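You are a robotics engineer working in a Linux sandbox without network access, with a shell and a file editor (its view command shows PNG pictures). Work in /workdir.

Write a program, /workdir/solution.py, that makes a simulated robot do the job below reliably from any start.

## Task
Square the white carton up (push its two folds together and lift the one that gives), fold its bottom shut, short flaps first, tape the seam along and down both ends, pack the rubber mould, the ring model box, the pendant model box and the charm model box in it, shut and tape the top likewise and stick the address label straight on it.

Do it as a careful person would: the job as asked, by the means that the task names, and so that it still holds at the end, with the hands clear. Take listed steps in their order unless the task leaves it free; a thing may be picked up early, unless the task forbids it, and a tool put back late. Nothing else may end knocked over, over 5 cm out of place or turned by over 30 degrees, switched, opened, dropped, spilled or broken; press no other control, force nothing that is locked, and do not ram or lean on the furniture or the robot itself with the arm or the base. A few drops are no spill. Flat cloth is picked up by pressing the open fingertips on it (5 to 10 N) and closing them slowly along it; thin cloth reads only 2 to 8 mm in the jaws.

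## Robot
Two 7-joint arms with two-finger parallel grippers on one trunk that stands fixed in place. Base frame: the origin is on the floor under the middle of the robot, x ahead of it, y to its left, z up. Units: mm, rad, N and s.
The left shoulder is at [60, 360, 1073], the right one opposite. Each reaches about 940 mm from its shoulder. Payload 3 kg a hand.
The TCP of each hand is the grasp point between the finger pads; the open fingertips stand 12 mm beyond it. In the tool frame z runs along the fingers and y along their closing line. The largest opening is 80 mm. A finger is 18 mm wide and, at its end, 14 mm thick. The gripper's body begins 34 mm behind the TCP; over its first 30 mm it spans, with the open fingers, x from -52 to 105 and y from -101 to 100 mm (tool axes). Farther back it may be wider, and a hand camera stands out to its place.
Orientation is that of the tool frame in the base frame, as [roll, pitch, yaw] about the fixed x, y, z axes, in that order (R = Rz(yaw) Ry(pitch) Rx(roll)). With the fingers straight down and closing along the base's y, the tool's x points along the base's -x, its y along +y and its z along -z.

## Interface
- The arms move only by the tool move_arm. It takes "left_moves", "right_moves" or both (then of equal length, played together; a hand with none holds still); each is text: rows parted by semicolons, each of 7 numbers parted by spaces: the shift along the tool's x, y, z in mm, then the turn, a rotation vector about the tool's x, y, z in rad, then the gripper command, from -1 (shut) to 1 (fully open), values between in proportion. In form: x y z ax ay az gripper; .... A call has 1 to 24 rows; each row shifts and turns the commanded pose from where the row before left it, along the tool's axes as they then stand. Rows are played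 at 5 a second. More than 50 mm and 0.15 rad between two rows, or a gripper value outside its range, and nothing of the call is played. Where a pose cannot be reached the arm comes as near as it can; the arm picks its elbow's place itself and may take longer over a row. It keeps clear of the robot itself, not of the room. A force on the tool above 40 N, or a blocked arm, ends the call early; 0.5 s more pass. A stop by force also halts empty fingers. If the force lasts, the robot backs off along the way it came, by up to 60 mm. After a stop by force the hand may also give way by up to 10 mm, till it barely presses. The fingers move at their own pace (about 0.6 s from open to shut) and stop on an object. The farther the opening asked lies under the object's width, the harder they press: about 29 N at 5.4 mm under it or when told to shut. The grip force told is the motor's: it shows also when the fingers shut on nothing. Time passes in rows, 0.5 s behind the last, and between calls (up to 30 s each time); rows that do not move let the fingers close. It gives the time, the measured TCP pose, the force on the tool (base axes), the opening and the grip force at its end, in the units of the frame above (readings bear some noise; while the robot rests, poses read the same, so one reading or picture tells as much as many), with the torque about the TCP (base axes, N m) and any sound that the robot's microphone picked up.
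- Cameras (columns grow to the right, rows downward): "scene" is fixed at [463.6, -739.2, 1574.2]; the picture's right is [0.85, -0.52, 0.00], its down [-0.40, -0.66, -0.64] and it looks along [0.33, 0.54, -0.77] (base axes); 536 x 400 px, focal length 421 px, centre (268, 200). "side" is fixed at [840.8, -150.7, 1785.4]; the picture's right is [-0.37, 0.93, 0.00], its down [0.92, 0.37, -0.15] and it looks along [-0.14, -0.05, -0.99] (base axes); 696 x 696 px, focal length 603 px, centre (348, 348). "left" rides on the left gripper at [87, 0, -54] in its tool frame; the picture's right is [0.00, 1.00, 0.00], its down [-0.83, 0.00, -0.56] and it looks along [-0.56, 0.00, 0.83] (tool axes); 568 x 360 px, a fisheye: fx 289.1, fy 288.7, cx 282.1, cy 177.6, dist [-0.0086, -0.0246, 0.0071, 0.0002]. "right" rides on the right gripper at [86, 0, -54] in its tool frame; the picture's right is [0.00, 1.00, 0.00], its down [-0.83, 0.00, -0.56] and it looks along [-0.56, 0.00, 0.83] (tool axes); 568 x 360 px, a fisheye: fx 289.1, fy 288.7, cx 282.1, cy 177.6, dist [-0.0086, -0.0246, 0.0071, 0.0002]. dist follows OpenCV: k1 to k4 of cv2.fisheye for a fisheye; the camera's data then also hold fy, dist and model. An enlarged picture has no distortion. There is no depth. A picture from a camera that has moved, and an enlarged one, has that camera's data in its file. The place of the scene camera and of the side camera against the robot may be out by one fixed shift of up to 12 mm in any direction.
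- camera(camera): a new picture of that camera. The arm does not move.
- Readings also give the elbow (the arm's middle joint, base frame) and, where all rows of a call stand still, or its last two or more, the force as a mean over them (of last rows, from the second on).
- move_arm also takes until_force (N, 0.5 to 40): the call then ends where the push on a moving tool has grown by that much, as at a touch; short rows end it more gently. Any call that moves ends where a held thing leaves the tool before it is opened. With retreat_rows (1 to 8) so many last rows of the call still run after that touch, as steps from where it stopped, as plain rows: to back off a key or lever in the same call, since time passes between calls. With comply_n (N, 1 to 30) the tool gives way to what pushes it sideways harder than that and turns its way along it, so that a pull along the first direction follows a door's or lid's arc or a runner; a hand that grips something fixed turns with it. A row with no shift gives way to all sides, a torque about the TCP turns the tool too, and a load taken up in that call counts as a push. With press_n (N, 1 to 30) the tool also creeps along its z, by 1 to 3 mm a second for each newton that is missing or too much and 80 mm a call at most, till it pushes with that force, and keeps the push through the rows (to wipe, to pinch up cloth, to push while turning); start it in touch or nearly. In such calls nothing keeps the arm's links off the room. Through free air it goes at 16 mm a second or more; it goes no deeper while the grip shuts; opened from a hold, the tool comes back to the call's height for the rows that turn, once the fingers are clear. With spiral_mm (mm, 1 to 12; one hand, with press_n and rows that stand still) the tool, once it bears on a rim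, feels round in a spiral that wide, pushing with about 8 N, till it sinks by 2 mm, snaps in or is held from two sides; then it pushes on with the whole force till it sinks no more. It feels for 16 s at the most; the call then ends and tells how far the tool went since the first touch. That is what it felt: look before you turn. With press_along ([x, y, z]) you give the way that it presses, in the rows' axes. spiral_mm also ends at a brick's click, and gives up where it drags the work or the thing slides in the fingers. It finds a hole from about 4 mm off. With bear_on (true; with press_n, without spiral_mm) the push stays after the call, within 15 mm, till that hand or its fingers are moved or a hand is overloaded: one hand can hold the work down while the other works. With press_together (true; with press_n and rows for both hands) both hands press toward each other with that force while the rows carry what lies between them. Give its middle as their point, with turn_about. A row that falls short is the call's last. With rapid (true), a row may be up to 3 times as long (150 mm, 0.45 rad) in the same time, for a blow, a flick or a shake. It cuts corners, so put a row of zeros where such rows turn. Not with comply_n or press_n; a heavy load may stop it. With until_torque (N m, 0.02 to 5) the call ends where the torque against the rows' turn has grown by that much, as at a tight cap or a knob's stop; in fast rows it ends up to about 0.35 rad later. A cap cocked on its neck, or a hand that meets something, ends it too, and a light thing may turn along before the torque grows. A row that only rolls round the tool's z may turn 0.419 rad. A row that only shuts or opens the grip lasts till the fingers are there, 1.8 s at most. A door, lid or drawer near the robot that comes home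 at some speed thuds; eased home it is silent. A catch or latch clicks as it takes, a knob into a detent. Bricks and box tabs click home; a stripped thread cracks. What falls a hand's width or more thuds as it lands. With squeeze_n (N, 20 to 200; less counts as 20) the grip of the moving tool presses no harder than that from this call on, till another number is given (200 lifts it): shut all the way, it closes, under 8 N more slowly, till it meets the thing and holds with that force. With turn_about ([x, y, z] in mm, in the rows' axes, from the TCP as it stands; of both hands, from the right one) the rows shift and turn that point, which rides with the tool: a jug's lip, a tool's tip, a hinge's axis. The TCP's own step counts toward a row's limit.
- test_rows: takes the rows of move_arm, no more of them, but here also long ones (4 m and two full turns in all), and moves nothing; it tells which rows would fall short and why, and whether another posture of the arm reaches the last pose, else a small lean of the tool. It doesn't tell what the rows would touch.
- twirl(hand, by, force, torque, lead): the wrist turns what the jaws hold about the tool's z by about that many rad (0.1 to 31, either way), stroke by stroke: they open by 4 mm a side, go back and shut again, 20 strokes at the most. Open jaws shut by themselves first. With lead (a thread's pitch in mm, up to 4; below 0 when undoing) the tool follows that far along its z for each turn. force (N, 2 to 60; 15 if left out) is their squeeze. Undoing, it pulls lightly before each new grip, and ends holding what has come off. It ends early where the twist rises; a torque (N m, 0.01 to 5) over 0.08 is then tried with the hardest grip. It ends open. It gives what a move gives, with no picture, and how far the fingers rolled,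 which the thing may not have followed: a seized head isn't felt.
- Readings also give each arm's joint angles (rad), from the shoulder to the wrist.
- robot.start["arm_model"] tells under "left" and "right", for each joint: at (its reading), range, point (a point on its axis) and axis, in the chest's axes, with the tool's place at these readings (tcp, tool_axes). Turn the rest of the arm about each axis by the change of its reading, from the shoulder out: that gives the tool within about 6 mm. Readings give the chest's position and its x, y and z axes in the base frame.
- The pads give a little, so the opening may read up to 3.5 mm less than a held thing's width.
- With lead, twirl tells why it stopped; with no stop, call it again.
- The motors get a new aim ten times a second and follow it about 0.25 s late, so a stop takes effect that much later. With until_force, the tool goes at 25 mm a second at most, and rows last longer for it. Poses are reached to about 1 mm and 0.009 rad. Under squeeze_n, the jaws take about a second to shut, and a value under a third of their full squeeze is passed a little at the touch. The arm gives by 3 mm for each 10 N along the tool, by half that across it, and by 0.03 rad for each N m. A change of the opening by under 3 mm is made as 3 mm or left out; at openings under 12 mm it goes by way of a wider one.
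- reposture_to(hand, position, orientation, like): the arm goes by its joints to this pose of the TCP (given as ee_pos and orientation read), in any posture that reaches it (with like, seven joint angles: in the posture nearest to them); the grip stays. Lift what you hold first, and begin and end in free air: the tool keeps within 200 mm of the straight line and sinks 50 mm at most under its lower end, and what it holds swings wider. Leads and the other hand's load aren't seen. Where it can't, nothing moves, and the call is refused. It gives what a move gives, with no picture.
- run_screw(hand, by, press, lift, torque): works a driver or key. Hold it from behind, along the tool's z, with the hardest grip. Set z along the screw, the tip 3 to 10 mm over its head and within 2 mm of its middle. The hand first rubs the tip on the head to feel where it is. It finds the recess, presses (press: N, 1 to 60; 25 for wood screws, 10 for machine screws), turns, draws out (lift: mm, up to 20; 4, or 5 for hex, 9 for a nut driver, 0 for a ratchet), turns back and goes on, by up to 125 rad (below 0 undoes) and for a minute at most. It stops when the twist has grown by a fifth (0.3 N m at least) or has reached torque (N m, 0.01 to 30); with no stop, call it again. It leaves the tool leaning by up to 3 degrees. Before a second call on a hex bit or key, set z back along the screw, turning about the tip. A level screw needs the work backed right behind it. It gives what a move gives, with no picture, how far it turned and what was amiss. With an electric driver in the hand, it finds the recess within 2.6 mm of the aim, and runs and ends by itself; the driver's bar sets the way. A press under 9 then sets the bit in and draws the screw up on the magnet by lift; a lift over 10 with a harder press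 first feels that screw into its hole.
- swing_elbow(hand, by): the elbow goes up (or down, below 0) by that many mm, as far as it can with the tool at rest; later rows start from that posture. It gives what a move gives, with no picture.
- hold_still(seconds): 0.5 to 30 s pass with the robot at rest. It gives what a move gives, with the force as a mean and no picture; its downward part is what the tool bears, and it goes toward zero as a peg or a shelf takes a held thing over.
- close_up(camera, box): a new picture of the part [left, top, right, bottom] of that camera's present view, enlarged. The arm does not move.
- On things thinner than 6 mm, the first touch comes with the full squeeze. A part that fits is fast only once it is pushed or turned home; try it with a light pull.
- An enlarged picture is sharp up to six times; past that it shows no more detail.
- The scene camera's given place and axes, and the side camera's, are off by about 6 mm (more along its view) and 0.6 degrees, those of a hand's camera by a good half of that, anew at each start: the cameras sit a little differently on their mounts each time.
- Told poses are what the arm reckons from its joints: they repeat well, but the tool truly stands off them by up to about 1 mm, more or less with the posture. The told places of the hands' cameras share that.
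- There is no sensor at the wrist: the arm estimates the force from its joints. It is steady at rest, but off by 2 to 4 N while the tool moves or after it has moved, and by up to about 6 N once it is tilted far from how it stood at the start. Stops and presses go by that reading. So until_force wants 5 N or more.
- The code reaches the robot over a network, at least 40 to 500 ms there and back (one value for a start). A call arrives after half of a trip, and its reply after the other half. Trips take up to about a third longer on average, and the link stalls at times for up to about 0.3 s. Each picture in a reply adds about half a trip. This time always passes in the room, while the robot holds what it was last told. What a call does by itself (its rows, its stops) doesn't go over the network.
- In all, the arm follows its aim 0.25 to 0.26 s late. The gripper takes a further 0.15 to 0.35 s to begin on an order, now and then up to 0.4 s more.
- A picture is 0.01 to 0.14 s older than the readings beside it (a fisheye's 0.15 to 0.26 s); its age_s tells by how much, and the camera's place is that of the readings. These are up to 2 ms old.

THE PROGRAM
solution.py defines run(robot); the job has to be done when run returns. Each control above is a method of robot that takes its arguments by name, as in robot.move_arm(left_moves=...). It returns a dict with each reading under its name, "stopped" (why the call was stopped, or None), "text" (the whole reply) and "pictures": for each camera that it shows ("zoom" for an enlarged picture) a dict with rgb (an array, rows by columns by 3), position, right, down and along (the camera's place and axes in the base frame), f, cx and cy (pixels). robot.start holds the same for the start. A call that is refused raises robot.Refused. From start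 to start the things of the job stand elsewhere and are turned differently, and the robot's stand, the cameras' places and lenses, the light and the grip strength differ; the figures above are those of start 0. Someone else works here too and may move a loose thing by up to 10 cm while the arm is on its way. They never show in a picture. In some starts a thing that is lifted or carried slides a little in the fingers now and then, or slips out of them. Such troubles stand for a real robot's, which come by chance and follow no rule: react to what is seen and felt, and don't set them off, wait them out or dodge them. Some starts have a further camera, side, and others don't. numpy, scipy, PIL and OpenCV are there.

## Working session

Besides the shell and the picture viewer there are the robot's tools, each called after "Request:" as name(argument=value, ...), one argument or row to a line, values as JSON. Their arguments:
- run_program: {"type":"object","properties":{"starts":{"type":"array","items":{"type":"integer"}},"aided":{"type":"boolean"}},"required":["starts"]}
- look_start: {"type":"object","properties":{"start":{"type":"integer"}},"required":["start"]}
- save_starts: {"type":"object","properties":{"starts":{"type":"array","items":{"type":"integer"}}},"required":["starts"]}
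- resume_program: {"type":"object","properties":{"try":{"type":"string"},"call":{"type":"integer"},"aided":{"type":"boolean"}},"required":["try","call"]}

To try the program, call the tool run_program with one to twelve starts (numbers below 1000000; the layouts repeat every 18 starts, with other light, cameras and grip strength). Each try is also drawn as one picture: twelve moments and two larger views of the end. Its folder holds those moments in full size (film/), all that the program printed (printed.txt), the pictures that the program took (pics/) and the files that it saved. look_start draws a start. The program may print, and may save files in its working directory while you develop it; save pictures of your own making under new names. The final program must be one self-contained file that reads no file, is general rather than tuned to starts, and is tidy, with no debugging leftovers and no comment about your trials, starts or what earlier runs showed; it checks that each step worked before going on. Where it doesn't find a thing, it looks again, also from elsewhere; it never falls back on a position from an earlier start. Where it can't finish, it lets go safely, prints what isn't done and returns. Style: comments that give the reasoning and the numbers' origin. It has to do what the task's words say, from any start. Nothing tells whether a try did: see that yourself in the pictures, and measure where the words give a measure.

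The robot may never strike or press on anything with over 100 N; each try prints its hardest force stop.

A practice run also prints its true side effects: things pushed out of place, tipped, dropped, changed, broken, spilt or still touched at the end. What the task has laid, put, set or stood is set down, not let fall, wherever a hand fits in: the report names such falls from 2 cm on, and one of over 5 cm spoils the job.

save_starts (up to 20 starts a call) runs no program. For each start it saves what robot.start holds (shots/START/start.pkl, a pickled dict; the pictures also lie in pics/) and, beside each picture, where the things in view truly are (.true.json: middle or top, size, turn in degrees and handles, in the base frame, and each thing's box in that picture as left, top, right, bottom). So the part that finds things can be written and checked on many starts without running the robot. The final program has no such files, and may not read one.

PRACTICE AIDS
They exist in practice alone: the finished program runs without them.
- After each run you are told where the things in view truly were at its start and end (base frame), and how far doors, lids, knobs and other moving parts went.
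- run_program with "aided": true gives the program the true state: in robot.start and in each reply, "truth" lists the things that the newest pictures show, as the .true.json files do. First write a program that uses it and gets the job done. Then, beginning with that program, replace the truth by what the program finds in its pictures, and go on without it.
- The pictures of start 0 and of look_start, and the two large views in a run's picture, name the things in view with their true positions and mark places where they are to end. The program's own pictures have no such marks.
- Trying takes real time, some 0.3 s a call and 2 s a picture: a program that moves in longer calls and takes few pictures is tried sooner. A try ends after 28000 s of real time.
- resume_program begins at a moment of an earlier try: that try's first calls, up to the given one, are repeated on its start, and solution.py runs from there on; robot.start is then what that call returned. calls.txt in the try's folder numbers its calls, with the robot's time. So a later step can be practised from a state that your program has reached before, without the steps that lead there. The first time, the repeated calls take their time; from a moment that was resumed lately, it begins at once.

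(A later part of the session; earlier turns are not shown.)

```bash
cd /workdir && cat src/e_eyes.py src/f_sites.py
```

```text
# ---------------------------------------------------------------- finding things

class Thing:
    """What to look for: the colour and shape of a telling part, and the room the whole takes up."""

    def __init__(self, colour, shape, bulk=None, detail=None):
        self.colour, self.shape, self.bulk = colour, shape, shape if bulk is None else bulk
        self.detail, self.size = detail, np.ptp(shape, (0, 1))

    def fallen(self):
        """One of the goods as it would be on its other faces."""
        return [Thing(self.colour, brick(*np.sort(np.delete(self.size, up))[::-1], self.size[up])) for up in (0, 1)]

    def locate(self, guess, pictures, rise):
        if self.detail is None:
            return locate(self.shape, guess, pictures, self.colour, rise=rise)
        return locate(np.vstack([self.shape, self.detail]), guess, pictures, None, rise=rise)


GOODS = {"rubber mould": Thing("green", brick(66, 48, 21)),
         "ring model box": Thing("red", brick(52, 52, 36)),
         "pendant model box": Thing("blue", brick(70, 48, 30)),
         "charm model box": Thing("amber", brick(60, 45, 30))}
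# The flat carton lies on its left part only. The gun is known by its handle (x toward its
# roll), the feeder by the label on it (x away from the label's free end).
THINGS = {"carton": Thing("white", boxes((-178, 30, -122, 122, 6, 7), (-80, 178, -123, 123, 11, 12),
                                          (-180, 180, -47, 47, 6, 8))),
          "gun": Thing("red", boxes((-64, 64, -10.5, 10.5, 14, 44)),
                       boxes((-66, 70, -12, 12, 0, 46), (66, 178, -30, 82, 0, 59), (150, 242, -48, 25, 0, 59)),
                       spot(121, 26.5, 55) @ disc(35.7)),
          "feeder": Thing("white", boxes((-57, 57, -38, 38, 74.5, 75)),
                          boxes((-33, 86, -61, 61, 0, 76), (-57, -33, -38, 38, 70, 76))),
          **GOODS}
LEAFLET = Pose(0 * Z, turn(Y, 30)) @ boxes((0, 3, -210, 210, 0, 300))      # an A3 sheet, leaning back
CAMERA = vec(86.5, 0, -54)      # in the tool frame; it looks 34 degrees past the fingers' direction
# Camera x, y, heading and angle from the vertical. They cover the arms' common reach, and their
# headings differ widely so that they also show how the cameras are mounted.
SURVEY = {"left": ((430, 250, 0, 25), (460, -60, 60, 30), (480, 0, -15, 18), (600, 420, -80, 45)),
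          "right": ((500, -240, 10, 22), (600, -200, -75, 35), (430, -520, 0, 25), (600, -580, 80, 45))}


def viewpoint(place, yaw, angle):
    R = lean(turn(Z, yaw) @ X, angle - 34)
    return Pose(place - R @ CAMERA, R)


def carton_shape(lower, upper, skew=90):
    """The opened carton: how far in the flaps of each end are, and the angle between its walls.

    The flaps are listed as far, left, near, right. Shut ones join, as tape hides their seam.
    """
    parts = []
    sides = 2 * [(LENGTH / 2, WIDTH / 2, SHORT_CREASE), (WIDTH / 2, LENGTH / 2, LONG_CREASE)]
    for k, (out, half, height) in enumerate(sides):
        side = spot(0, 0, 0, 90 * k)
        parts.append(side @ boxes((out, out + BOARD, -half, half, -height, height)))
        for end, angle in ((-1, lower[k]), (1, upper[k])):
            crease = side @ Pose(vec(out + BOARD / 2, 0, height), turn(Y, -angle))
            parts.append(crease @ brick(BOARD, 2 * half - 4, FLAP + (angle == 90)) * (1, 1, end))
    return np.vstack(parts) @ np.array([X, vec(cos(skew), sin(skew), 0), Z])


class Eyes:
    """The hand cameras and what they have found; keeps the rig's picture of the room up to date."""

    def __init__(self, rig):
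        self.rig = rig
        self.mounts, self.bench_colour, self.places, self.heights = {}, {}, {}, {}
        self.things, self.rounds = dict(THINGS), dict.fromkeys(HANDS, 0)
        self.lifted = set()                             # the goods that may have fallen over
        self.top = self.front = self.right = self.left = None
        self.lower = self.upper = self.skew = None      # of the carton, once it is opened

    def shoot(self, hand):
        rig = self.rig
        picture = Picture(rig.robot.camera(camera=hand)["pictures"][hand], hand)
        jaw = rig.opening(hand) / 2
        finger = boxes((-11, 11, jaw - 2, jaw + 19, -34, 13), (-14, 16, jaw - 3, jaw + 35, -34, -12),
                       (-30, 33, 0, 100, -45, -31))
        picture.hide(rig.pose(hand) @ np.vstack([finger, finger * (1, -1, 1)]))
        if rig.load[hand] is not None:
            picture.hide(rig.pose(hand) @ (1.15 * rig.load[hand][None, :, :3]))
        picture.hide(np.array([ball[:3] + 0.9 * ball[3] * (2 * CORNERS - 1) @ picture.pose.R.T
                               for ball in rig.other_arm(hand)[0]
                               if (picture.pose.inverse() @ ball[:3])[2] > ball[3]]).reshape(-1, 8, 3))
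        if self.mounts:
            picture.pose = picture.told @ self.mounts[hand]
            picture.sort_colours(self.bench_colour[hand])
        return picture

    def look(self, hand, target, yaw, distance=360, angle=35):
        """A picture of a point, from as near that heading as the arm comes with ease."""
        views = []
        for aside in (0, -20, 20, -45, 45, -75, 75):
            for slant in (angle, angle - 15, angle + 10):
                ray = turn(Z, yaw + aside) @ vec(sin(slant), 0, -cos(slant))
                # The fingers hide the far side of the picture, so the camera aims beyond the point.
                views.append([viewpoint(target - distance * ray, yaw + aside, slant + 8)])
        self.rig.travel(hand, *views)
        return self.shoot(hand)

    def look_round(self, hand):
        """Pictures of that hand's half of the bench, from other places each time."""
        dx, dy, turned = ((0, 0, 0), (-30, 40, 10), (-30, -40, -10))[self.rounds[hand] % 3]
        self.rounds[hand] += 1
        self.rig.park(OTHER[hand])
        pictures = []
        for x, y, yaw, angle in SURVEY[hand]:
            self.rig.travel(hand, [viewpoint(vec(x + dx, y + dy, 1180), yaw + turned, angle)])
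            pictures.append(self.shoot(hand))
        return pictures

    def survey(self):
        """Calibrates the cameras and finds the bench and all on it."""
        rig = self.rig
        lowest = min(rig.pose(hand).p[2] for hand in HANDS)
        rig.room["bench"] = boxes((200, 2000, -1500, 1500, 0, min(lowest, 980) - 40))
        pictures = self.look_round("left") + self.look_round("right")
        details = shared_details(pictures, lowest - 270)
        self.mounts, points = calibrate(pictures, *details)
        for hand in HANDS:
            pixels = np.vstack([p.rgb[p.seen > 0.99] for p in pictures if p.hand == hand]).astype(float)
            self.bench_colour[hand] = np.median(pixels[pixels[:, 0] > 1.4 * pixels[:, 2]], axis=0)
        for picture in pictures:
            picture.pose = picture.told @ self.mounts[picture.hand]
            picture.sort_colours(self.bench_colour[picture.hand])
        # The lowest details are those on the flat carton; each thing found then tells the height better.
        self.top = np.percentile(points[:, 2], 5) - 6
        self.furnish(pictures, points, rise=8)
        seen = self.top - 1

        probes = [Pose(p, lean(X, 0)) for p in self.free_spots(vec(500, -400, 0), 50)]
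        room = clearance(carried(*stacked(probes), OPEN_HAND), rig.obstacles("bench"))
        rig.travel("right", *[[probes[i] + 50 * Z, probes[i]] for i in np.flatnonzero(room > 20)[:30]])
        self.top = rig.touch("right", -75 * Z).p[2] - TIP - 0.5
        rig.shift("right", 120 * Z)
        self.mounts, points = calibrate(pictures, *details, rise=self.top - seen)
        for picture in pictures:
            picture.pose = picture.told @ self.mounts[picture.hand]
        self.furnish(pictures, points)

    def furnish(self, pictures, points, rise=0):
        cells = plan(self.top, 2)
        bench = shown(pictures, cells, "bench") > 0.5
        self.front = cells[np.argmax(bench.sum(1) > 0.3 * bench.sum(1).max()), 0, 0]
        self.right, self.left = cells[0, bench.sum(0) > 0.4 * bench.sum(0).max(), 1][[0, -1]]
        # The benches on either side are not mapped; the arms keep above and off them.
        self.rig.room["bench"] = boxes((self.front, 2000, -1500, 1500, 0, self.top))
        self.rig.room["neighbours"] = boxes(*[
            (self.front + back, 2000, edge + side * aside, side * 1500, 0, self.top + height)
            for edge, side in ((self.left, 1), (self.right, -1))
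            for back, aside, height in ((0, 30, 45), (300, 100, 280))])
        for name in THINGS:
            if not self.recognise(name, pictures, rise):
                raise Trouble("the %s was not found" % name)
            if rise:
                self.top = np.median(list(self.heights.values()))
        self.find_leaflet(pictures, points)

    def find_leaflet(self, pictures, points):
        """Its print gives many details in one leaning plane; its outline then gives its ends."""
        points = points[(points[:, 1] < self.left) & (points[:, 1] > self.right) & (points[:, 0] > self.front)]
        points = points[distances(points, self.rig.obstacles("leaflet")) > 15]
        votes = []
        for yaw in range(-45, 46):
            local = spot(0, 0, self.top, yaw).inverse() @ points
            foot = local[:, 0] - local[:, 2] * sin(30) / cos(30)
            for x in foot[::len(foot) // 40 + 1]:
                along = local[np.abs(foot - x) < 4, 1]
                votes.append((len(along), x, np.percentile(along, [5, 95]).mean(), yaw))
        if votes:
            _, x, y, yaw = max(votes)
            guess = spot(0, 0, self.top, yaw) @ spot(x, y, 0)
            self.rig.room["leaflet"] = locate(LEAFLET, guess, pictures, "white", 40)[0] @ LEAFLET

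    def recognise(self, name, pictures, rise=2):
        """Finds a thing in these pictures, where it was or else anywhere; gives its pose or None."""
        if name == "carton" and self.skew:
            return self.measure_carton(pictures)
        known, rig = self.things[name], self.rig

        def guesses():
            if name in self.places:
                yield known, spot(*self.places[name].p[:2], self.top, self.places[name].yaw)
            others = np.reshape(rig.obstacles(name, "bench", "neighbours"), (-1, 8, 3))
            rest = [picture.without(others) for picture in pictures]
            for thing in [known] + (known.fallen() if name in self.lifted else []):
                for guess in search(thing.shape, rest, thing.colour, self.top, rig.obstacles(name)):
                    yield thing, self.facing(name, guess, pictures)
                    if name in GOODS:
                        yield thing, guess @ spot(0, 0, 0, 70)

        def fits():
            for thing, guess in guesses():
                pose, share = thing.locate(guess, pictures, rise)
                yield (thing, pose), share

        found = best_fit(fits(), 0.6)
        if found:
            self.things[name], place = found
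            self.heights[name] = place.p[2]
            # The cameras' places are least sure along their view, so that is the way to the bench.
            view = np.mean([unit(place.p - picture.pose.p) for picture in pictures], axis=0)
            return self.place(name, place + view * (self.top - place.p[2]) / view[2])

    def place(self, name, pose):
        opened = name == "carton" and self.skew
        bulk = carton_shape(self.lower, self.upper, self.skew) if opened else self.things[name].bulk
        self.places[name], self.rig.room[name] = pose, pose @ bulk
        return pose

    def measure_carton(self, pictures):
        """Fits the opened carton's pose, skew and upper flaps, from where it was or near there."""
        was = self.places["carton"]

        def pose(numbers):
            return Pose(was.p + vec(*numbers[:2], 0), turn(Z, numbers[2]) @ was.R)

        def model(numbers):
            return pose(numbers) @ carton_shape(self.lower, numbers[4:], numbers[3])

        spread = vec(14, 14, 4, 6, *np.where(self.upper == 90, 0, 14))
        shifts = sorted(np.mgrid[-90:91:45, -90:91:45].reshape(2, -1).T, key=norm)
        numbers = best_fit((fit(model, vec(*shift, 0, self.skew, *self.upper), spread, pictures)
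                            for shift in shifts), 0.65)
        if numbers is not None:
            self.skew, self.upper = numbers[3], numbers[4:]
            return self.place("carton", pose(numbers))

    def flap(self, k, pictures):
        """The angle of an upper flap. A fit only tries angles near the expected one; this tries all."""
        def support(angle):
            upper = np.where(np.arange(4) == k, angle, self.upper)
            shape = self.places["carton"] @ carton_shape(self.lower, upper, self.skew)
            return sum((picture.edges(shape, None, 2)[2].max(1) - 0.6).sum() for picture in pictures)

        # A flap in view adds about 50 at its true angle.
        best = max(range(-8, 91, 4), key=support)
        if support(best) > support(self.upper[k]) + 25:
            self.expect(k, best)
        return self.upper[k]

    def expect(self, flaps, angles):
        """Takes it that some upper flaps now stand at such angles."""
        self.upper = self.upper.copy()
        self.upper[flaps] = angles
        self.place("carton", self.places["carton"])

    def taped(self, end, picture):
        """Whether tape runs along half the seam and 45 mm down that end (1: far, -1: near).

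        Tape has over three times as much red to its blue as the card beside it; gloss lessens that.
        """
        lid = np.linspace(vec(5 * end, 0, LID), vec(100 * end, 0, LID), 12)
        wall = np.linspace(vec(OUTER[0] * end, 0, LID - 10), vec(OUTER[0] * end, 0, LID - 50), 12)
        points = np.vstack([lid, wall]) + vec(0, -45, 45)[:, None, None] * Y
        warmth = sample(picture.shade, picture.project(self.places["carton"] @ points)) @ vec(0, 1, -1) / 1.5
        return (warmth[0] - warmth[1:].mean(0) > 0.35).reshape(2, -1).mean(1).min() > 0.8

    def sees_packed(self, name):
        """Looks down into the open carton for one of the goods; a quarter of its top will do."""
        carton = self.places["carton"]
        picture = self.look("right", carton.p, carton.yaw, 380, 5)
        inside = np.insert(np.dstack(np.mgrid[-100:101:2, -72:73:2]), 2, 0, axis=2)
        return 4 * shown([picture], carton @ inside, GOODS[name].colour).sum() > 650

    @staticmethod
    def facing(name, guess, pictures):
        """Settles which way round an oblong lies."""
        def evidence(pose):
            if name == "gun":
                return shown(pictures, pose @ boxes((100, 145, 5, 45, 50, 58)), "red", "amber").mean()
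            if name == "feeder":
                return shown(pictures, pose @ boxes((65, 78, -45, 45, 74, 75)), "dark").mean()
            return pose.R[:, 0] @ vec(0.3, -1, 0)

        return max(guess, guess @ spot(0, 0, 0, 180), key=evidence)

    def find(self, name, hand, pictures):
        """Like recognise, but looks again, and then from all round, if the thing isn't seen."""
        place = self.recognise(name, pictures) if pictures else None
        if not place and name in self.places:
            place = self.recognise(name, [self.look(hand, self.places[name].p, 0, 420, 25)])
        for each in (hand, OTHER[hand]):
            place = place or self.recognise(name, self.look_round(each))
        if not place:
            raise Trouble("the %s was not found" % name)
        return place

    def free_spots(self, near, margin, swept=()):
        """Points on the bench with so much room round them, the nearest first."""
        points = plan(self.top, 16).reshape(-1, 3)
        points = points[(points[:, 0] > self.front + margin) & (points[:, 1] > self.right + margin)
                        & (points[:, 1] < self.left - margin)]
        room = distances(points, self.rig.obstacles("bench"))
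        for ball in swept:
            if ball[2] - ball[3] < self.top + 50:
                room = np.minimum(room, norm(points[:, :2] - ball[:2]) - ball[3])
        return sorted(points[room > margin], key=lambda p: norm((p - near)[:2]))


# ---------------------------------------------------------------- choosing where to work

OPEN, SHUT = np.zeros(4), np.full(4, 90.0)
# The two rolls. Their grasps are high enough for the cameras, which reach down by 100 mm.
STANDING_UP = (-X, 90, carton_shape(OPEN, OPEN), vec(-OUTER[0], 52, 10))
TURNING_OVER = (Y, 180, carton_shape(OPEN, SHUT), vec(0, OUTER[1], -10))
HANDLE = GUN_GRIP + vec(228.5, -33, 29)         # the hand on the lying gun
GUN_LOAD = filled(HANDLE.inverse() @ THINGS["gun"].bulk)
LABEL = spot(4, 34, LID)        # beside the seam, as the leaflet shows; laying it draws it back by 4 mm
OFFERED = spot(0, 0, 75)        # the label on its feeder
FIXED = ["leaflet", "feeder", "gun"]


def sparse(path):
    """A path without the poses that lie close behind another."""
    kept = path[:1]
    for pose in path[1:]:
        if max(pose.gap(kept[-1]) / (30, 0.15)) > 1 or pose is path[-1]:
            kept.append(pose)
    return subdivide([kept], 60, 0.25)[0]


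class Work:
    """What the hands do with the carton in one place: paths in its frame, the hardest first.

    yaws and depths are the headings and the span of x worth trying. During the first path
    the other hand is at the poses beside. swept are balls for what moves besides the hands.
    berth is the room that the goods have to leave round it all.
    """

    def __init__(self, yaws, paths, depths=(0, 800), beside=(), swept=(), berth=4, onward=0):
        self.yaws, self.depths, self.beside, self.berth, self.onward = yaws, depths, room_for(beside), berth, onward
        self.paths = [(hand, sparse(path)) for hand, path in paths]
        swept = [carried(*stacked(path), HAND_BALLS) for _, path in self.paths] + list(swept)
        balls = np.vstack([each.reshape(-1, 4) for each in swept])
        self.balls = balls[np.unique(np.round(balls / 20), axis=0, return_index=True)[1]]


def helping_to_tape(onward):
    hold = holding_long_flaps()
    return hold + [pose + onward * X for pose in hold[-1:] + steadying()]


def sealing(onward):
    gun = sum(taping(onward), [])
    return Work(range(-32, 17, 4),
                [("right", gun), ("left", helping_to_tape(onward)),
                 ("right", creasing(1) + creasing(-1) + holding_short_flaps())]
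                + [(hand, sum(folding(hand)[:3], [])) for hand in HANDS],
                (580 - onward, 740 - onward), holding_long_flaps(),
                [carried(*stacked(sparse(gun)), GUN_LOAD), filled(carton_shape(OPEN, SHUT) + onward * X)],
                onward=onward)


ERECTING = Work(
    range(-120, -69, 6),
    [(hand, sum(rolling(hand, LYING, *STANDING_UP), [])) for hand in HANDS] + [("left", LYING @ locking())]
    + [(hand, [beside_fold(hand, 0)] + [squaring(hand, a) for a in OPENING]) for hand in HANDS])
SEALING = [sealing(onward) for onward in (0, 40, 80, 140, 200)]
FLIPPING = Work(range(-36, 25, 6), [(hand, sum(rolling(hand, spot(0, 0, 0), *TURNING_OVER), [])) for hand in HANDS])
FILLING = Work(range(-48, -11, 6), [("right", packing(side, 0)) for side in (-1, 1)], berth=70)
ADDRESSING = Work(
    range(-96, 1, 12),
    [("right", LABEL @ dabbing(40, 30)), ("left", LABEL @ sum(labelling(), [])),
     ("right", LABEL @ (dabbing(48) + dabbing(-48)))], beside=LABEL @ labelling()[1])


class Planner:
    """Chooses places for the carton that leave the arms ease and the other things alone."""

    def __init__(self, rig, eyes):
        self.rig, self.eyes = rig, eyes

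    def gaps(self, poses, balls, names):
        """For balls carried to each of several upright poses, the gap to each of some things."""
        gaps, (p, R) = [np.full(len(poses), 1e3)], stacked(poses)
        for shape in [self.rig.room[name] for name in names if name in self.rig.room]:
            low = (poses[0] @ balls[:, :3])[:, 2] - balls[:, 3] < shape[..., 2].max() + 25
            gaps.append(np.concatenate([clearance(carried(p[i:i + 50], R[i:i + 50], balls[low]), shape)
                                        for i in range(0, len(p), 50)]))
        return np.array(gaps)

    def footing(self, poses):
        """How far the middle two thirds of the carton's outline keep from the bench's edge."""
        return carried(*stacked(poses), filled(brick(170, 100, 1)))[..., 0].min(1) - self.eyes.front

    def ease(self, sites, shape, work, ease, least):
        """Cuts a guess of the ease at some sites down to that of the arms; 0 where it is under least."""
        for k, (hand, path) in enumerate(work.paths):
            hopeful = np.flatnonzero(ease > least)
            if len(hopeful):
                ease[hopeful] = np.minimum(ease[hopeful], self.rig.arms[hand].postures(
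                    [sites[i] @ path for i in hopeful], self.rig.obstacles("carton", *GOODS), 24,
                    work=path[0].inverse() @ [*shape, *(() if k else work.beside)])[1])
        return np.where(ease > least, ease, 0)

    def site(self, start, shape, works, stuck):
        """The best of some ways to do a piece of work, and the best pose for it.

        25 mm of room count as much as 0.25 of ease; more is no use. Each of the goods in the
        way would have to be moved first, and so would the carton; that counts against a site.
        """
        best, score = None, -np.inf
        for work in works:
            sites = [start] + [spot(x, y, start.p[2], yaw) for y in range(-460, 41, 20) for yaw in work.yaws
                               for x in np.arange(max(self.eyes.front + 70, work.depths[0]), work.depths[1], 15)]
            balls = np.vstack([filled(shape), work.balls])
            room = np.vstack([self.gaps(sites, balls, FIXED), self.gaps(sites, balls, stuck) - work.berth,
                              self.footing(sites) - 10]).min(0).clip(None, 25) / 100
            cost = 0.03 * (self.gaps(sites, balls, GOODS) < work.berth).sum(0) + np.array(
                [0.04 * (site is not start) + start.gap(site) @ (1e-4, 1e-2) for site in sites])
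            order = np.argsort(cost - room)
            for batch in np.array_split(order, len(order) // 100 + 1):
                least = np.maximum(score + 0.01 + cost[batch], 0)
                ease = self.ease([sites[i] for i in batch], shape, work, room[batch], least)
                if ease.any():
                    i = np.where(ease > 0, ease - cost[batch], -np.inf).argmax()
                    best, score = (work, sites[batch[i]]), ease[i] - cost[batch[i]]
                    self.last = ease[i], room[batch[i]], cost[batch[i]], work.onward
        if not best:
            raise Trouble("the bench has no place with room and reach for the next step")
        return best

    def slide(self, start, goal, shape, stuck):
        """A way for the carton over the bench, straight or by way of one other pose."""
        balls, ways = filled(shape), []
        spread = np.linspace(0, 1, 80)[:, None] * np.random.default_rng(0).normal(size=(80, 3))
        for x, y, yaw in spread * (80, 80, 30):
            way = subdivide([[start, start.toward(goal, 0.5) @ spot(x, y, 0, yaw), goal]], 25, 0.14)[0]
            room = self.gaps(way[1:], balls, FIXED + stuck).min()
            hit = (self.gaps(way[1:], balls, GOODS).min(1) < 4).sum()
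            ways.append((min(room, self.footing(way).min(), 15) - 8 * hit - 0.2 * len(way), way))
        return max(ways, key=lambda each: each[0])[1]
```

```bash
cd /workdir && free -m; cat /sys/fs/cgroup/memory.max /sys/fs/cgroup/memory.events 2>/dev/null; dmesg 2>/dev/null | tail -5; cat dev/off.py | head -60; cat src/c_sight.py
```

```text
               total        used        free      shared  buff/cache   available
Mem:            3984         351        3589          13         273        3633
Swap:              0           0           0
import glob,pickle,time
exec(''.join(open(f).read() for f in sorted(glob.glob('/workdir/src/*.py'))))
np.set_printoptions(suppress=True,linewidth=200,precision=2)
START=pickle.load(open('/workdir/shots/13/start.pkl','rb'))
ARMS={h:Arm(START,h) for h in HANDS}
TABLE=boxes((365,1200,-1500,1500,0,740))[0]
def rate(h,paths,tries=48,blocks=None):
    return ARMS[h].postures(subdivide(paths,50,.2),blocks or [TABLE],tries)
SURV=(0,2,3,5,6,7,9,10,12,14)
def truth(s):
    import json
    T={t['name']:t for f in glob.glob(f'/workdir/shots/{s%18}/pics/*.true.json') for t in json.load(open(f))['things']}
    if s%18==7: T['white carton']=dict(centre=[744,-300,742],yaw=-127)
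    return T
PAL={'bench':(40,70,110),'white':(255,255,255),'dark':(60,60,60),'green':(0,200,0),'red':(0,0,255),'blue':(255,60,0),'amber':(0,200,255)}
def classes(p): return np.uint8(sum(p.colours[k][...,None]*np.array(v) for k,v in PAL.items())*p.seen[...,None])

class Fake:
    class Refused(Exception): pass
    def __init__(s): s.start=START
def replay(f):
    """runs Eyes.survey on saved pictures"""
    D=pickle.load(open(f,'rb')); robot=Fake(); rig=Rig(robot); eyes=Eyes(rig); T={}
    def look_round(h):
        out=[]
        for d in D:
            if d['hand']==h:
                rig.reading=d['reading']; robot.camera=lambda camera:{'pictures':{h:d}}; out.append(eyes.shoot(h)); T.update({t['name']:t for t in d['truth'] or []})
        return out
    eyes.look_round=look_round; rig.park=rig.shift=lambda *a,**k:0; rig.travel=lambda h,*p:p[0]; rig.touch=lambda *a:Pose(vec(0,0,752.5))
    eyes.survey(); return eyes,T
def drawroom(room,extra=(),name=''):
    im=np.full((330,480,3),255,np.uint8); px=lambda P:np.int32(np.stack([(520-P[...,1])/2.9,(1200-P[...,0])/2.9],-1))
    for n,sh in room.items():
        for c in sh: cv2.fillConvexPoly(im,cv2.convexHull(px(c)),{'bench':(170,200,230),'neighbours':(220,220,220),'carton':(255,255,255),'leaflet':(150,150,150),'feeder':(0,0,0)}.get(n) or PAL[THINGS[n].colour])
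    for sh,col in extra:
        for c in sh: cv2.polylines(im,[cv2.convexHull(px(c))],True,col)
    cv2.putText(im,str(name),(3,20),0,.7,(0,0,255),2); return im
def grid(ims,n):
    ims=list(ims)+[0*ims[0]]*(-len(ims)%n); cv2.imwrite('/workdir/tmp/m.png',np.vstack([np.hstack(ims[i:i+n]) for i in range(0,len(ims),n)]))
def overlay(p,shapes,im=None):
    im=p.rgb[:,:,::-1].copy() if im is None else im; im=np.uint8(im*(0.5+0.5*p.seen[...,None]))
    for sh in shapes: cv2.drawContours(im,cv2.findContours(np.uint8(p.outline(sh)),cv2.RETR_EXTERNAL,1)[0],-1,(255,0,255))
    return im[::-1,::-1]
def world(s):
    d=pickle.load(open(f'/workdir/tmp/rooms/{s}.pkl','rb')); rig=Rig(Fake()); e=Eyes(rig); rig.room=d['room']; e.places={n:Pose(*v) for n,v in d['places'].items()}; e.front,e.right,e.left=d['edges']; e.top=740
    return rig,e,Planner(rig,e)
def unplain(o):
    if isinstance(o,tuple) and len(o)==3 and isinstance(o[0],str) and o[0]=='@G': return Thing(*o[1])
    if isinstance(o,tuple) and len(o)==3 and isinstance(o[0],str) and o[0]=='@P': return Pose(o[1],o[2])
    if isinstance(o,tuple) and len(o)==3 and isinstance(o[0],str): return [OPEN,SHUT,ERECTING,FLIPPING,FILLING,ADDRESSING,*SEALING][o[1]] if o[0]=='@C' else tuple(unplain(o[1]))
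    if isinstance(o,dict): return {k:unplain(v) for k,v in o.items()}
    if isinstance(o,list): return [unplain(v) for v in o]
    return o
def shots(run,*ns):
    """rebuilds eyes and pictures from saved shots (call numbers; all if none)"""
    d=sorted(glob.glob(f'/workdir/runs/{run}*'),key=len)[0]; out=[]
    for f in [f'{d}/shot_{n:04d}.pkl' for n in ns] or sorted(glob.glob(d+'/shot_*')):
        s=pickle.load(open(f,'rb')); robot=Fake(); rig=Rig(robot); e=Eyes(rig); vars(e).update(unplain(s['eyes'])); rig.room=s['room']; rig.reading=s['reading']; rig.load=s['load']
        robot.camera=lambda camera:{'pictures':{camera:s}}; p=e.shoot(s['hand']); p.truth={t['name']:t for t in s['truth']}; p.n=int(f[-8:-4]); p.eyes=e; out.append(p)
# ---------------------------------------------------------------- sight

CELL = 1.25     # mm a cell of the plan, about a pixel of a hand camera at working distance
PLAN = np.dstack(np.mgrid[200:1200:CELL, -950:650:CELL])    # all that the hands can reach

# Colours as log(red / green) and log(blue / green), less the same of the bench top,
# which takes out each camera's exposure and colour cast.
HUES = {"bench": (0, 0), "grey": (-0.26, 0.32), "green": (-0.75, -0.11), "red": (0.6, 0.23),
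        "blue": (-0.57, 0.76), "amber": (0.04, -0.5)}


def plan(z, stride=1):
    return np.insert(PLAN[::stride, ::stride], 2, z, axis=2)


def sample(image, pixels):
    return cv2.remap(image, pixels.astype(np.float32), None, cv2.INTER_LINEAR)


class Picture:
    """A hand camera's picture without distortion; seen marks what the robot doesn't hide."""

    def __init__(self, data, hand):
        self.hand = hand
        self.told = Pose(data["position"], np.column_stack([data[k] for k in ("right", "down", "along")]))
        self.pose, self.f = self.told, data["f"]
        self.rgb, self.centre = data["rgb"], vec(data["cx"], data["cy"])
        self.seen = np.ones(self.rgb.shape[:2], np.float32)
        if data.get("model") == "fisheye":
            self.centre = vec(420, 280)
            lens = np.array([[self.f, 0, data["cx"]], [0, data["fy"], data["cy"]], Z])
            plain = np.array([[self.f, 0, 420], [0, self.f, 280], Z])
            pixels = np.dstack(cv2.fisheye.initUndistortRectifyMap(
                lens, vec(*data["dist"]), np.eye(3), plain, (840, 560), cv2.CV_32FC1))
            self.rgb, self.seen = sample(self.rgb, pixels), sample(self.seen, pixels)

    def project(self, points):
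        local = self.pose.inverse() @ points
        return self.centre + self.f * local[..., :2] / np.maximum(local[..., 2:], 5)

    def outline(self, shape):
        image = np.zeros(self.seen.shape, np.float32)
        for corners in self.project(shape):
            cv2.fillConvexPoly(image, cv2.convexHull(np.int32(corners * 16)), 1, shift=4)
        return image

    def hide(self, shape):
        self.seen = self.seen * (1 - self.outline(shape))

    def without(self, shape):
        """A copy that leaves out what lies in line with a shape."""
        rest = copy(self)
        rest.hide(shape)
        return rest

    def sort_colours(self, bench):
        """Shares each pixel out among the colours; grey is white where it outshines the bench."""
        light = np.log((cv2.GaussianBlur(np.float32(self.rgb), (0, 0), 0.6) + 2) / np.float32(bench + 2))
        hue = light[..., ::2] - light[..., 1:2]
        self.shade = cv2.GaussianBlur(np.dstack([light[..., 1], 1.5 * hue]), (0, 0), 0.7)
        shares = softmax([-30 * ((hue - np.float32(h)) ** 2).sum(-1) for h in HUES.values()], axis=0)
        self.colours = dict(zip(HUES, shares))
        # A blurred border passes through other hues on its way to the bench's.
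        for name in ("green", "red", "blue", "amber"):
            self.colours[name] = np.minimum(cv2.dilate(self.colours[name], np.ones((5, 5))), 1 - shares[0])
        self.colours["white"] = self.colours["grey"] * expit(15 * light[..., 1])
        self.colours["dark"] = self.colours["grey"] - self.colours["white"]

    def edges(self, shape, colour, reach):
        """How much the picture shows of an edge at each mm across the visible edges of a shape.

        With a colour, only the outline counts, and only where that colour ends. Gives which
        points of the rim were used, their normals (in mm a pixel) and the strengths.
        """
        points, ways, owners = rim(shape)
        pixels = self.project(points)[:, None]
        normal = unit(self.project(points + ways)[:, None] - pixels)[..., ::-1] * (1, -1)
        used = sample(cv2.erode(self.seen, np.ones((9, 9))), pixels)[:, 0] > 0.99
        if colour:
            inside = self.outline(shape)
            sense = sample(inside, pixels - 2.5 * normal) - sample(inside, pixels + 2.5 * normal)
            used &= np.abs(sense[:, 0]) > 0.9
            normal = normal * np.sign(sense)[..., None]
        used &= ~screened(points, owners, self.pose.p, shape)
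        pixels, normal = pixels[used], normal[used]
        scale = norm(points[used] - self.pose.p)[:, None, None] / self.f
        line = pixels + np.arange(-reach, reach + 1)[:, None] * normal / scale
        strength = np.zeros(line.shape[:2])
        if used.any():
            image = self.colours[colour] if colour else self.shade
            drop = sample(image, line - 1.3 * normal) - sample(image, line + 1.3 * normal)
            strength = np.maximum(drop, 0) if colour else 1 - np.exp(-(norm(drop) / 0.12) ** 2)
            strength *= sample(cv2.erode(self.seen, np.ones((7, 7))), line)
        return used, (normal * scale)[:, 0], strength


def rim(shape):
    """Points every 5 mm along a shape's edges, the directions of the edges there, and their boxes."""
    start, end = shape[:, EDGES].reshape(-1, 2, 3).transpose(1, 0, 2)
    count = norm(end - start).round() // 5
    edge, step = np.nonzero(np.arange(count.max()) < count[:, None])
    way = (end - start)[edge]
    return start[edge] + way * ((step + 0.5) / count[edge])[:, None], unit(way), edge // len(EDGES)


def screened(points, owners, eye, shape):
    """Which points of a shape's rim lie behind one of its boxes, or where another joins on."""
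    hidden = np.zeros(len(points), bool)
    for k, corners in enumerate(shape):
        sides = corners[[4, 2, 1]] - corners[0]
        start, way = np.array([points - corners[0], unit(eye - points)]) @ np.linalg.inv(sides)
        grown = np.where(owners == k, -0.05, 0.3)[:, None] / norm(sides)
        cuts = np.sort(np.array([-grown - start, 1 + grown - start]) / (way + 1e-9), axis=0)
        hidden |= cuts[1].min(1) > np.maximum(cuts[0].max(1), 0)
    return hidden


def climb(changes, slopes, offsets, strength, blurs):
    """Moves several sets of changes uphill in edge strength; gives the one that ends highest.

    A change shifts each point across its edge by offsets + change @ slopes. The points are
    drawn to the edges near them, as far as the blur reaches; those with none near don't count.
    """
    steps = np.arange(strength.shape[1])
    for blur in blurs:
        soft = gaussian_filter1d(np.dstack([strength, strength * steps]), blur, axis=1, mode="constant")
        floor = 0.2 / (1 + blur)
        for _ in range(6):
            across = offsets + changes @ slopes
            mass, moment = sample(soft, np.dstack([across, np.indices(across.shape)[1]])).transpose(2, 0, 1)
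            square = (slopes * (mass / (mass + floor))[:, None]) @ slopes.T + blur ** 2 * np.eye(len(slopes))
            pull = ((moment - mass * offsets) / (mass + floor)) @ slopes.T
            changes = np.linalg.solve(square, pull[..., None])[..., 0]
    return changes[np.argmax(np.log(mass + floor).sum(1) - norm(changes) ** 2 / 2)]


def fit(model, guess, spread, pictures, colour=None):
    """Varies the numbers of model(numbers), a shape, till its edges lie on those in the pictures.

    spread tells how far each number may be off; the first is a length. Gives the numbers and
    the share of the edges that fit.
    """
    rng, change = np.random.default_rng(0), np.zeros(len(guess))
    for width, tries in ((1, 60), (0.6, 30), (0.2, 6), (0, 1)):
        numbers, reach = guess + change * spread, int(4 * width * spread[0]) + 6
        shape = model(numbers)
        points, ways, _ = rim(shape)
        varied = np.array([rim(model(numbers + 0.01 * step))[0] for step in np.diag(spread)])
        used, normals, strength = zip(*[picture.edges(shape, colour, reach) for picture in pictures])
        slopes = np.hstack([((picture.project(varied[:, u]) - picture.project(points[u])) * n).sum(-1) / 0.01
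                            for picture, u, n in zip(pictures, used, normals)])
        strength = np.vstack(strength)
        if len(strength) < 8:
            return guess, 0
        few = slice(None, None, len(strength) * tries // 20000 + 1)
        change = climb(change + width * rng.normal(size=(tries, len(guess))), slopes[:, few],
                       (reach - change @ slopes)[few], strength[few], np.geomspace(1 + width * spread[0] / 2, 1, 4))
    # A shape that is off lengthwise still fits along its sides, so its ends count separately.
    sides = np.abs(np.vstack([ways[u] for u in used]) @ unit(shape[0, 4] - shape[0, 0])) > 0.7
    fits = strength[:, reach - 2:reach + 3].max(1) > 0.35
    return guess + change * spread, min(fits[part].sum() / (part.sum() + 3) for part in (sides, ~sides))


def best_fit(fits, least):
    """The first of some fits that is plainly right, else the best if it reaches that share."""
    best = None
    plain = least + 0.2
    for found, share in fits:
        if share > least:
            best, least = found, share
        if share > plain:
            break
    return best


def locate(shape, guess, pictures, colour, reach=8, rise=0):
    """Fits the pose of a shape that stands upright, its height within rise."""
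    swing = min(np.degrees(reach / norm(shape[..., :2]).max()), 20)
    numbers, share = fit(lambda v: spot(*v) @ shape, vec(*guess.p, guess.yaw),
                         vec(reach, reach, rise, swing), pictures, colour)
    return spot(*numbers), share


def shown(pictures, points, *colours):
    """For a table of points, the share of the pictures seeing them that show such colours."""
    both = 0
    for picture in pictures:
        share = sum(picture.colours[name] for name in colours)
        both += sample(np.dstack([share * picture.seen, picture.seen]), picture.project(points))
    return both[..., 0] / (both[..., 1] + 0.05)


def search(shape, pictures, colour, z, taken):
    """The poses at which a shape's top best covers a colour, with bench or floor round it.

    White amid the colour counts too, as the boxes bear labels. A thing's sides show in some
    pictures only, which squaring the shares plays down. Nothing is sought within the shape taken.
    """
    half, cells = np.ptp(shape, (0, 1))[:2] / 2, plan(z + shape[..., 2].max(), 2)
    amid = cv2.morphologyEx(shown(pictures, cells, colour), cv2.MORPH_CLOSE, np.ones((17, 17)))
    inner = amid * shown(pictures, cells, *{colour, "white"}) * (distances(cells, taken) > 0)
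    outer = shown(pictures, cells, "bench", "dark")
    count = int((norm(half) + 20) / CELL / 2)
    grid = 2 * CELL * np.dstack(np.mgrid[-count:count + 1, -count:count + 1])
    scores = []
    for yaw in range(0, 180, 6):
        beyond = (np.abs(grid @ turn(Z, yaw)[:2, :2]) - half).max(-1)
        top, ring = beyond < 0, np.abs(beyond - 10) < 5
        scores.append(cv2.filter2D(inner, -1, top / top.sum()) * cv2.filter2D(outer, -1, ring / ring.sum()))
    best, yaws = np.max(scores, axis=0), 6 * np.argmax(scores, axis=0)
    for _ in range(4):
        cell = np.unravel_index(best.argmax(), best.shape)
        yield spot(*cells[cell][:2], z, yaws[cell])
        best[norm(cells - cells[cell]) < 20] = 0


def shared_details(pictures, z):
    """Pairs of pictures that show the same detail, and their lines of sight to it.

    Details are matched in plans at a rough bench height z, where they look alike from all sides.
    """
    sift, rays, looks = cv2.SIFT_create(1500, contrastThreshold=0.015), [], []
    for picture in pictures:
        pixels = picture.project(plan(z))
        seen = cv2.erode(np.uint8(sample(picture.seen, pixels) > 0.99), np.ones((15, 15)))
        keys, look = sift.detectAndCompute(sample(picture.rgb, pixels), seen)
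        places = np.array([[*(PLAN[0, 0] + CELL * vec(*key.pt[::-1])), z] for key in keys])
        rays.append(unit(picture.pose.inverse() @ places))
        looks.append(look)
    views, local = [], []
    for i, j in zip(*np.triu_indices(len(pictures), 1)):
        for best, second in cv2.BFMatcher().knnMatch(looks[i], looks[j], 2):
            if best.distance < 0.75 * second.distance:
                views.append((i, j))
                local.append((rays[i][best.queryIdx], rays[j][best.trainIdx]))
    return np.array(views), np.array(local)


def calibrate(pictures, views, local, rise=None):
    """How the hand cameras sit on their mounts, and the places of the details they share.

    Lines of sight to a detail must meet. That says little about the height of it all;
    rise tells by how much a touch has found it higher.
    """
    def mounts(x):
        # In units of the stated mounting errors, 3 mm and 0.35 degrees.
        return {hand: Pose(3 * v[:3], Rotation.from_rotvec(0.006 * v[3:]).as_matrix())
                for hand, v in zip(HANDS, x.reshape(2, 6))}

    def meet(x):
        cameras = [picture.told @ mounts(x)[picture.hand] for picture in pictures]
        a, b = np.array([camera.p for camera in cameras])[views.T]
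        u, v = np.einsum("nkij,nkj->kni", np.array([camera.R for camera in cameras])[views], local)
        normal = np.cross(u, v)
        far = (np.cross(b - a, v) * normal).sum(1) / norm(normal) ** 2
        return ((b - a) * unit(normal)).sum(1), a + far[:, None] * u

    x = np.zeros(12)
    for gate in (15, 4, 1.5):
        close = np.abs(meet(x)[0]) < gate
        views, local = views[close], local[close]
        x = least_squares(lambda x: np.append(meet(x)[0], 0.5 * x), x, loss="soft_l1", f_scale=gate / 3).x
    if rise is not None:
        level = meet(x)[1][:, 2] + rise
        x = least_squares(lambda x: np.r_[meet(x)[0], 0.5 * x, 30 * np.median(meet(x)[1][:, 2] - level)], x).x
    return mounts(x), meet(x)[1]
```

```bash
cd /workdir && grep -v "^draw\|^  press" runs/091_start8/log.txt | head -60 | cut -c1-220
```

```text
== 0 find the things #0 t=0
   hop right True d0.48 err 0.05 21.5s [-0.04  0.19 -0.35  2.18  0.37  0.82 -1.34] [-0.04  0.04 -0.24  1.83  0.21  1.3  -1.75] 
== 1 square the carton up #42 t=85
  site [500. -60. 740.] -102  [0.25 0.25 0.16 0.  ] 45s
   hop right True d0.43 err 0.01 22.5s [ 0.06 -0.16 -0.59  2.38 -0.03  0.92 -0.55] [ 0.18  0.1  -0.7   2.59  0.13  0.48 -0.65] 
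  see rubber #49 [510.3 -22.9 739.7] -112.1 moved 1.5 0.6 q89/1 true [511.0, -22.0, 750.0] -22.0
picked t=127 l p[509.9 -21.7 885.8] F[-0.2  2.4  0.8] o46.4
  aside rubber mould False 15.0 21
  see rubber #62 [779.8 188.6 739.7] -111.5 moved 1.4 0.0 q89/1 true [781.0, 191.0, 750.0] -22.0
  see ring #66 [537.8 144.5 739.7] 4.2 moved 3.9 0.8 q86/1 true [541.0, 145.0, 758.0] -176.0
picked t=160 l p[537.8 144.9 901.1] F[-1.1  1.3 -0.3] o50.8
  aside ring model box False 15.0 5
  see ring #78 [661.6 209.6 739.7] 3.7 moved 1.6 0.2 q86/1 true [664.0, 210.0, 758.0] -176.0
  see pendant #81 [442.5 102.7 739.7] 3.1 moved 4.5 0.1 q90/1 true [446.0, 103.0, 755.0] -177.0
picked t=190 l p[443.4 102.9 894.3] F[-1.3  1.5 -2.8] o46.8
  aside pendant model box False 4.64851254617685 0
  see pendant #94 [800.5  91.  739.7] 93.4 moved 1.1 0.4 q90/1 true [800.0, 94.0, 755.0] -87.0
  see carton #102 [ 553.4 -336.1  739.7] -104.9 moved 0.4 0.1 q92/1 
  see carton #111 [505.  -66.2 739.7] -105.4 moved 8.0 3.4 q81/1 
  see carton #121 [503.7 -66.5 739.7] -105.9 moved 1.4 0.5 q92/1 
slack 0.4 [-0.76  0.07 -0.4 ]
sq66 t=273 l p[540.2  56.7 768.6] F[ 2.8 14.8  4.1] o49.6 | r p[ 457.  -229.8  888.7] F[-3.3 -9.3 -0.9] o50.0
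sq90 t=276 l p[542.1  68.  768. ] F[ 2.1  5.  -0.5] o49.6 | r p[ 471.8 -178.9  902.2] F[-2.4 -4.2 -0.9] o50.0
cradle t=281 l p[541.6  68.6 767.6] F[ 1.4  5.3 -1.2] o49.6 | r p[ 471.2 -181.   888.8] F[-4.3  0.6 21.6] o50.4
  see carton #137 [501.8 -78.7 818.2] -105.4 moved 7.9 0.5 q98/1 sk99.5 [-2. -1.  0. -2.] TRUE [500.5 -77.8 817.8] y-106.0 sk[99.1]  
  see carton #141 [498.6 -92.5 818.2] -105.2 moved 14.2 0.2 q98/1 sk89.3 [-1. -0. -0. -4.] TRUE [497.  -90.5 818.8] y-105.0 sk[88.9]  
lock t=316 l p[467.5 -22.2 833.8] F[-5.1  3.1 -3.4] o0.0 | r p[ 465.2 -206.5  889.4] F[-2.9 -2.5 22.5] o50.0
  see carton #155 [498.6 -91.7 818.2] -105.1 moved 0.8 0.1 q95/1 sk88.6 [-1. -1. 56. -3.] TRUE [497.5 -90.5 818.5] y-105.0 sk[88.7] lb56 
  see carton #160 [497.  -94.3 818.2] -105.3 moved 3.0 0.2 q96/1 sk86.8 [-1. -1. 55. -3.] TRUE [495.8 -93.  818.8] y-105.0 sk[86.9] lb56 
== 2 stand the carton bottom up #160 t=339
  squeeze 27
rolled t=369 l p[580.5   9.9 877.1] F[-0.9 15.1  3.9] o38.4 | r p[ 517.1 -223.7  877.3] F[ -3.5 -12.2  10.4] o41.6
   heard thud, thud
  see carton #182 None  q40/25 sk86.8 [-1. -1. 55. -3.] TRUE None y-29.0 sk[]  
   hop left True d0.18 err 0.02 6.8s [-0.18 -0.54  0.83  2.2   0.45  1.19 -0.32] [-0.24 -0.36  0.94  2.2   0.37  1.02 -0.35] 
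  see carton #185 None  q38/25 sk86.8 [-1. -1. 55. -3.] TRUE None y-29.0 sk[]  
   hop right True d0.75 err 0.02 6.4s [-1.06 -0.4   0.36  2.17  0.14  1.34 -0.75] [-0.45 -0.67  0.57  2.57  0.73  1.13 -1.5 ] 
  see carton #202 None  q27/25 sk86.8 [-1. -1. 55. -3.] TRUE None y-29.0 sk[]  
   hop left True d0.74 err 0.01 10.4s [-1.65  1.07  2.1   2.13 -0.76  1.63  0.04] [-1.53  0.89  1.87  1.96 -0.72  1.4  -0.7 ] 
  see carton #221 None  q27/25 sk86.8 [-1. -1. 55. -3.] TRUE None y-29.0 sk[]  
Trouble: the carton was not found
OOPS #221 Trouble stand_up/look_over/find
fail t=457 l p[ 420.3  379.4 1179.5] F[-0.1  1.3 -1.6] o40.0 | r p[ 570.1 -444.6 1143.5] F[-1.   0.1 -0.5] o40.0
  T v01_fail carton [408, -44, 2] y-29.0 t1
   hop right True d0.73 err 0.01 11.5s [-0.32 -0.26  0.31  2.05  0.27  1.35 -1.14] [-0.32 -0.11  0.09  2.    0.21  1.3  -1.87] 
  see carton #228 None  q40/25 sk86.8 [-1. -1. 55. -3.] TRUE None y-29.0 sk[]  
  see carton #244 None  q28/25 sk86.8 [-1. -1. 55. -3.] TRUE None y-29.0 sk[]  
   hop right True d0.50 err 0.03 9.5s [-0.61 -0.17  0.11  2.02  0.11  1.3  -1.15] [-0.51  0.02  0.14  1.86  0.2   1.26 -1.64] 
  see carton #263 None  q25/25 sk86.8 [-1. -1. 55. -3.] TRUE None y-29.0 sk[]  
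Trouble: the carton was not found
OOPS #263 Trouble review/find
fail t=533 l p[ 569.9  285.1 1143.5] F[-1.2  1.  -1.7] o40.0 | r p[ 420.4 -619.6 1180.5] F[-2.   0.3 -0.8] o40.0
  T v02_fail carton [408, -44, 2] y-29.0 t1
   hop right True d0.49 err 0.03 10.4s [-0.51 -0.47  0.42  2.16  0.21  1.39 -0.17] [-0.73 -0.37  0.09  2.17  0.03  1.33 -0.65] 
  see carton #269 None  q40/25 sk86.8 [-1. -1. 55. -3.] TRUE None y-29.0 sk[]  
  see carton #288 None  q32/25 sk86.8 [-1. -1. 55. -3.] TRUE None y-29.0 sk[]  
   hop right True d0.54 err 0.03 9.6s [-0.56 -0.17  0.1   2.01  0.1   1.31 -1.19] [-0.43  0.04  0.15  1.84  0.19  1.29 -1.73] 
  see carton #306 None  q22/25 sk86.8 [-1. -1. 55. -3.] TRUE None y-29.0 sk[]  
Trouble: the carton was not found
OOPS #306 Trouble review/find
```

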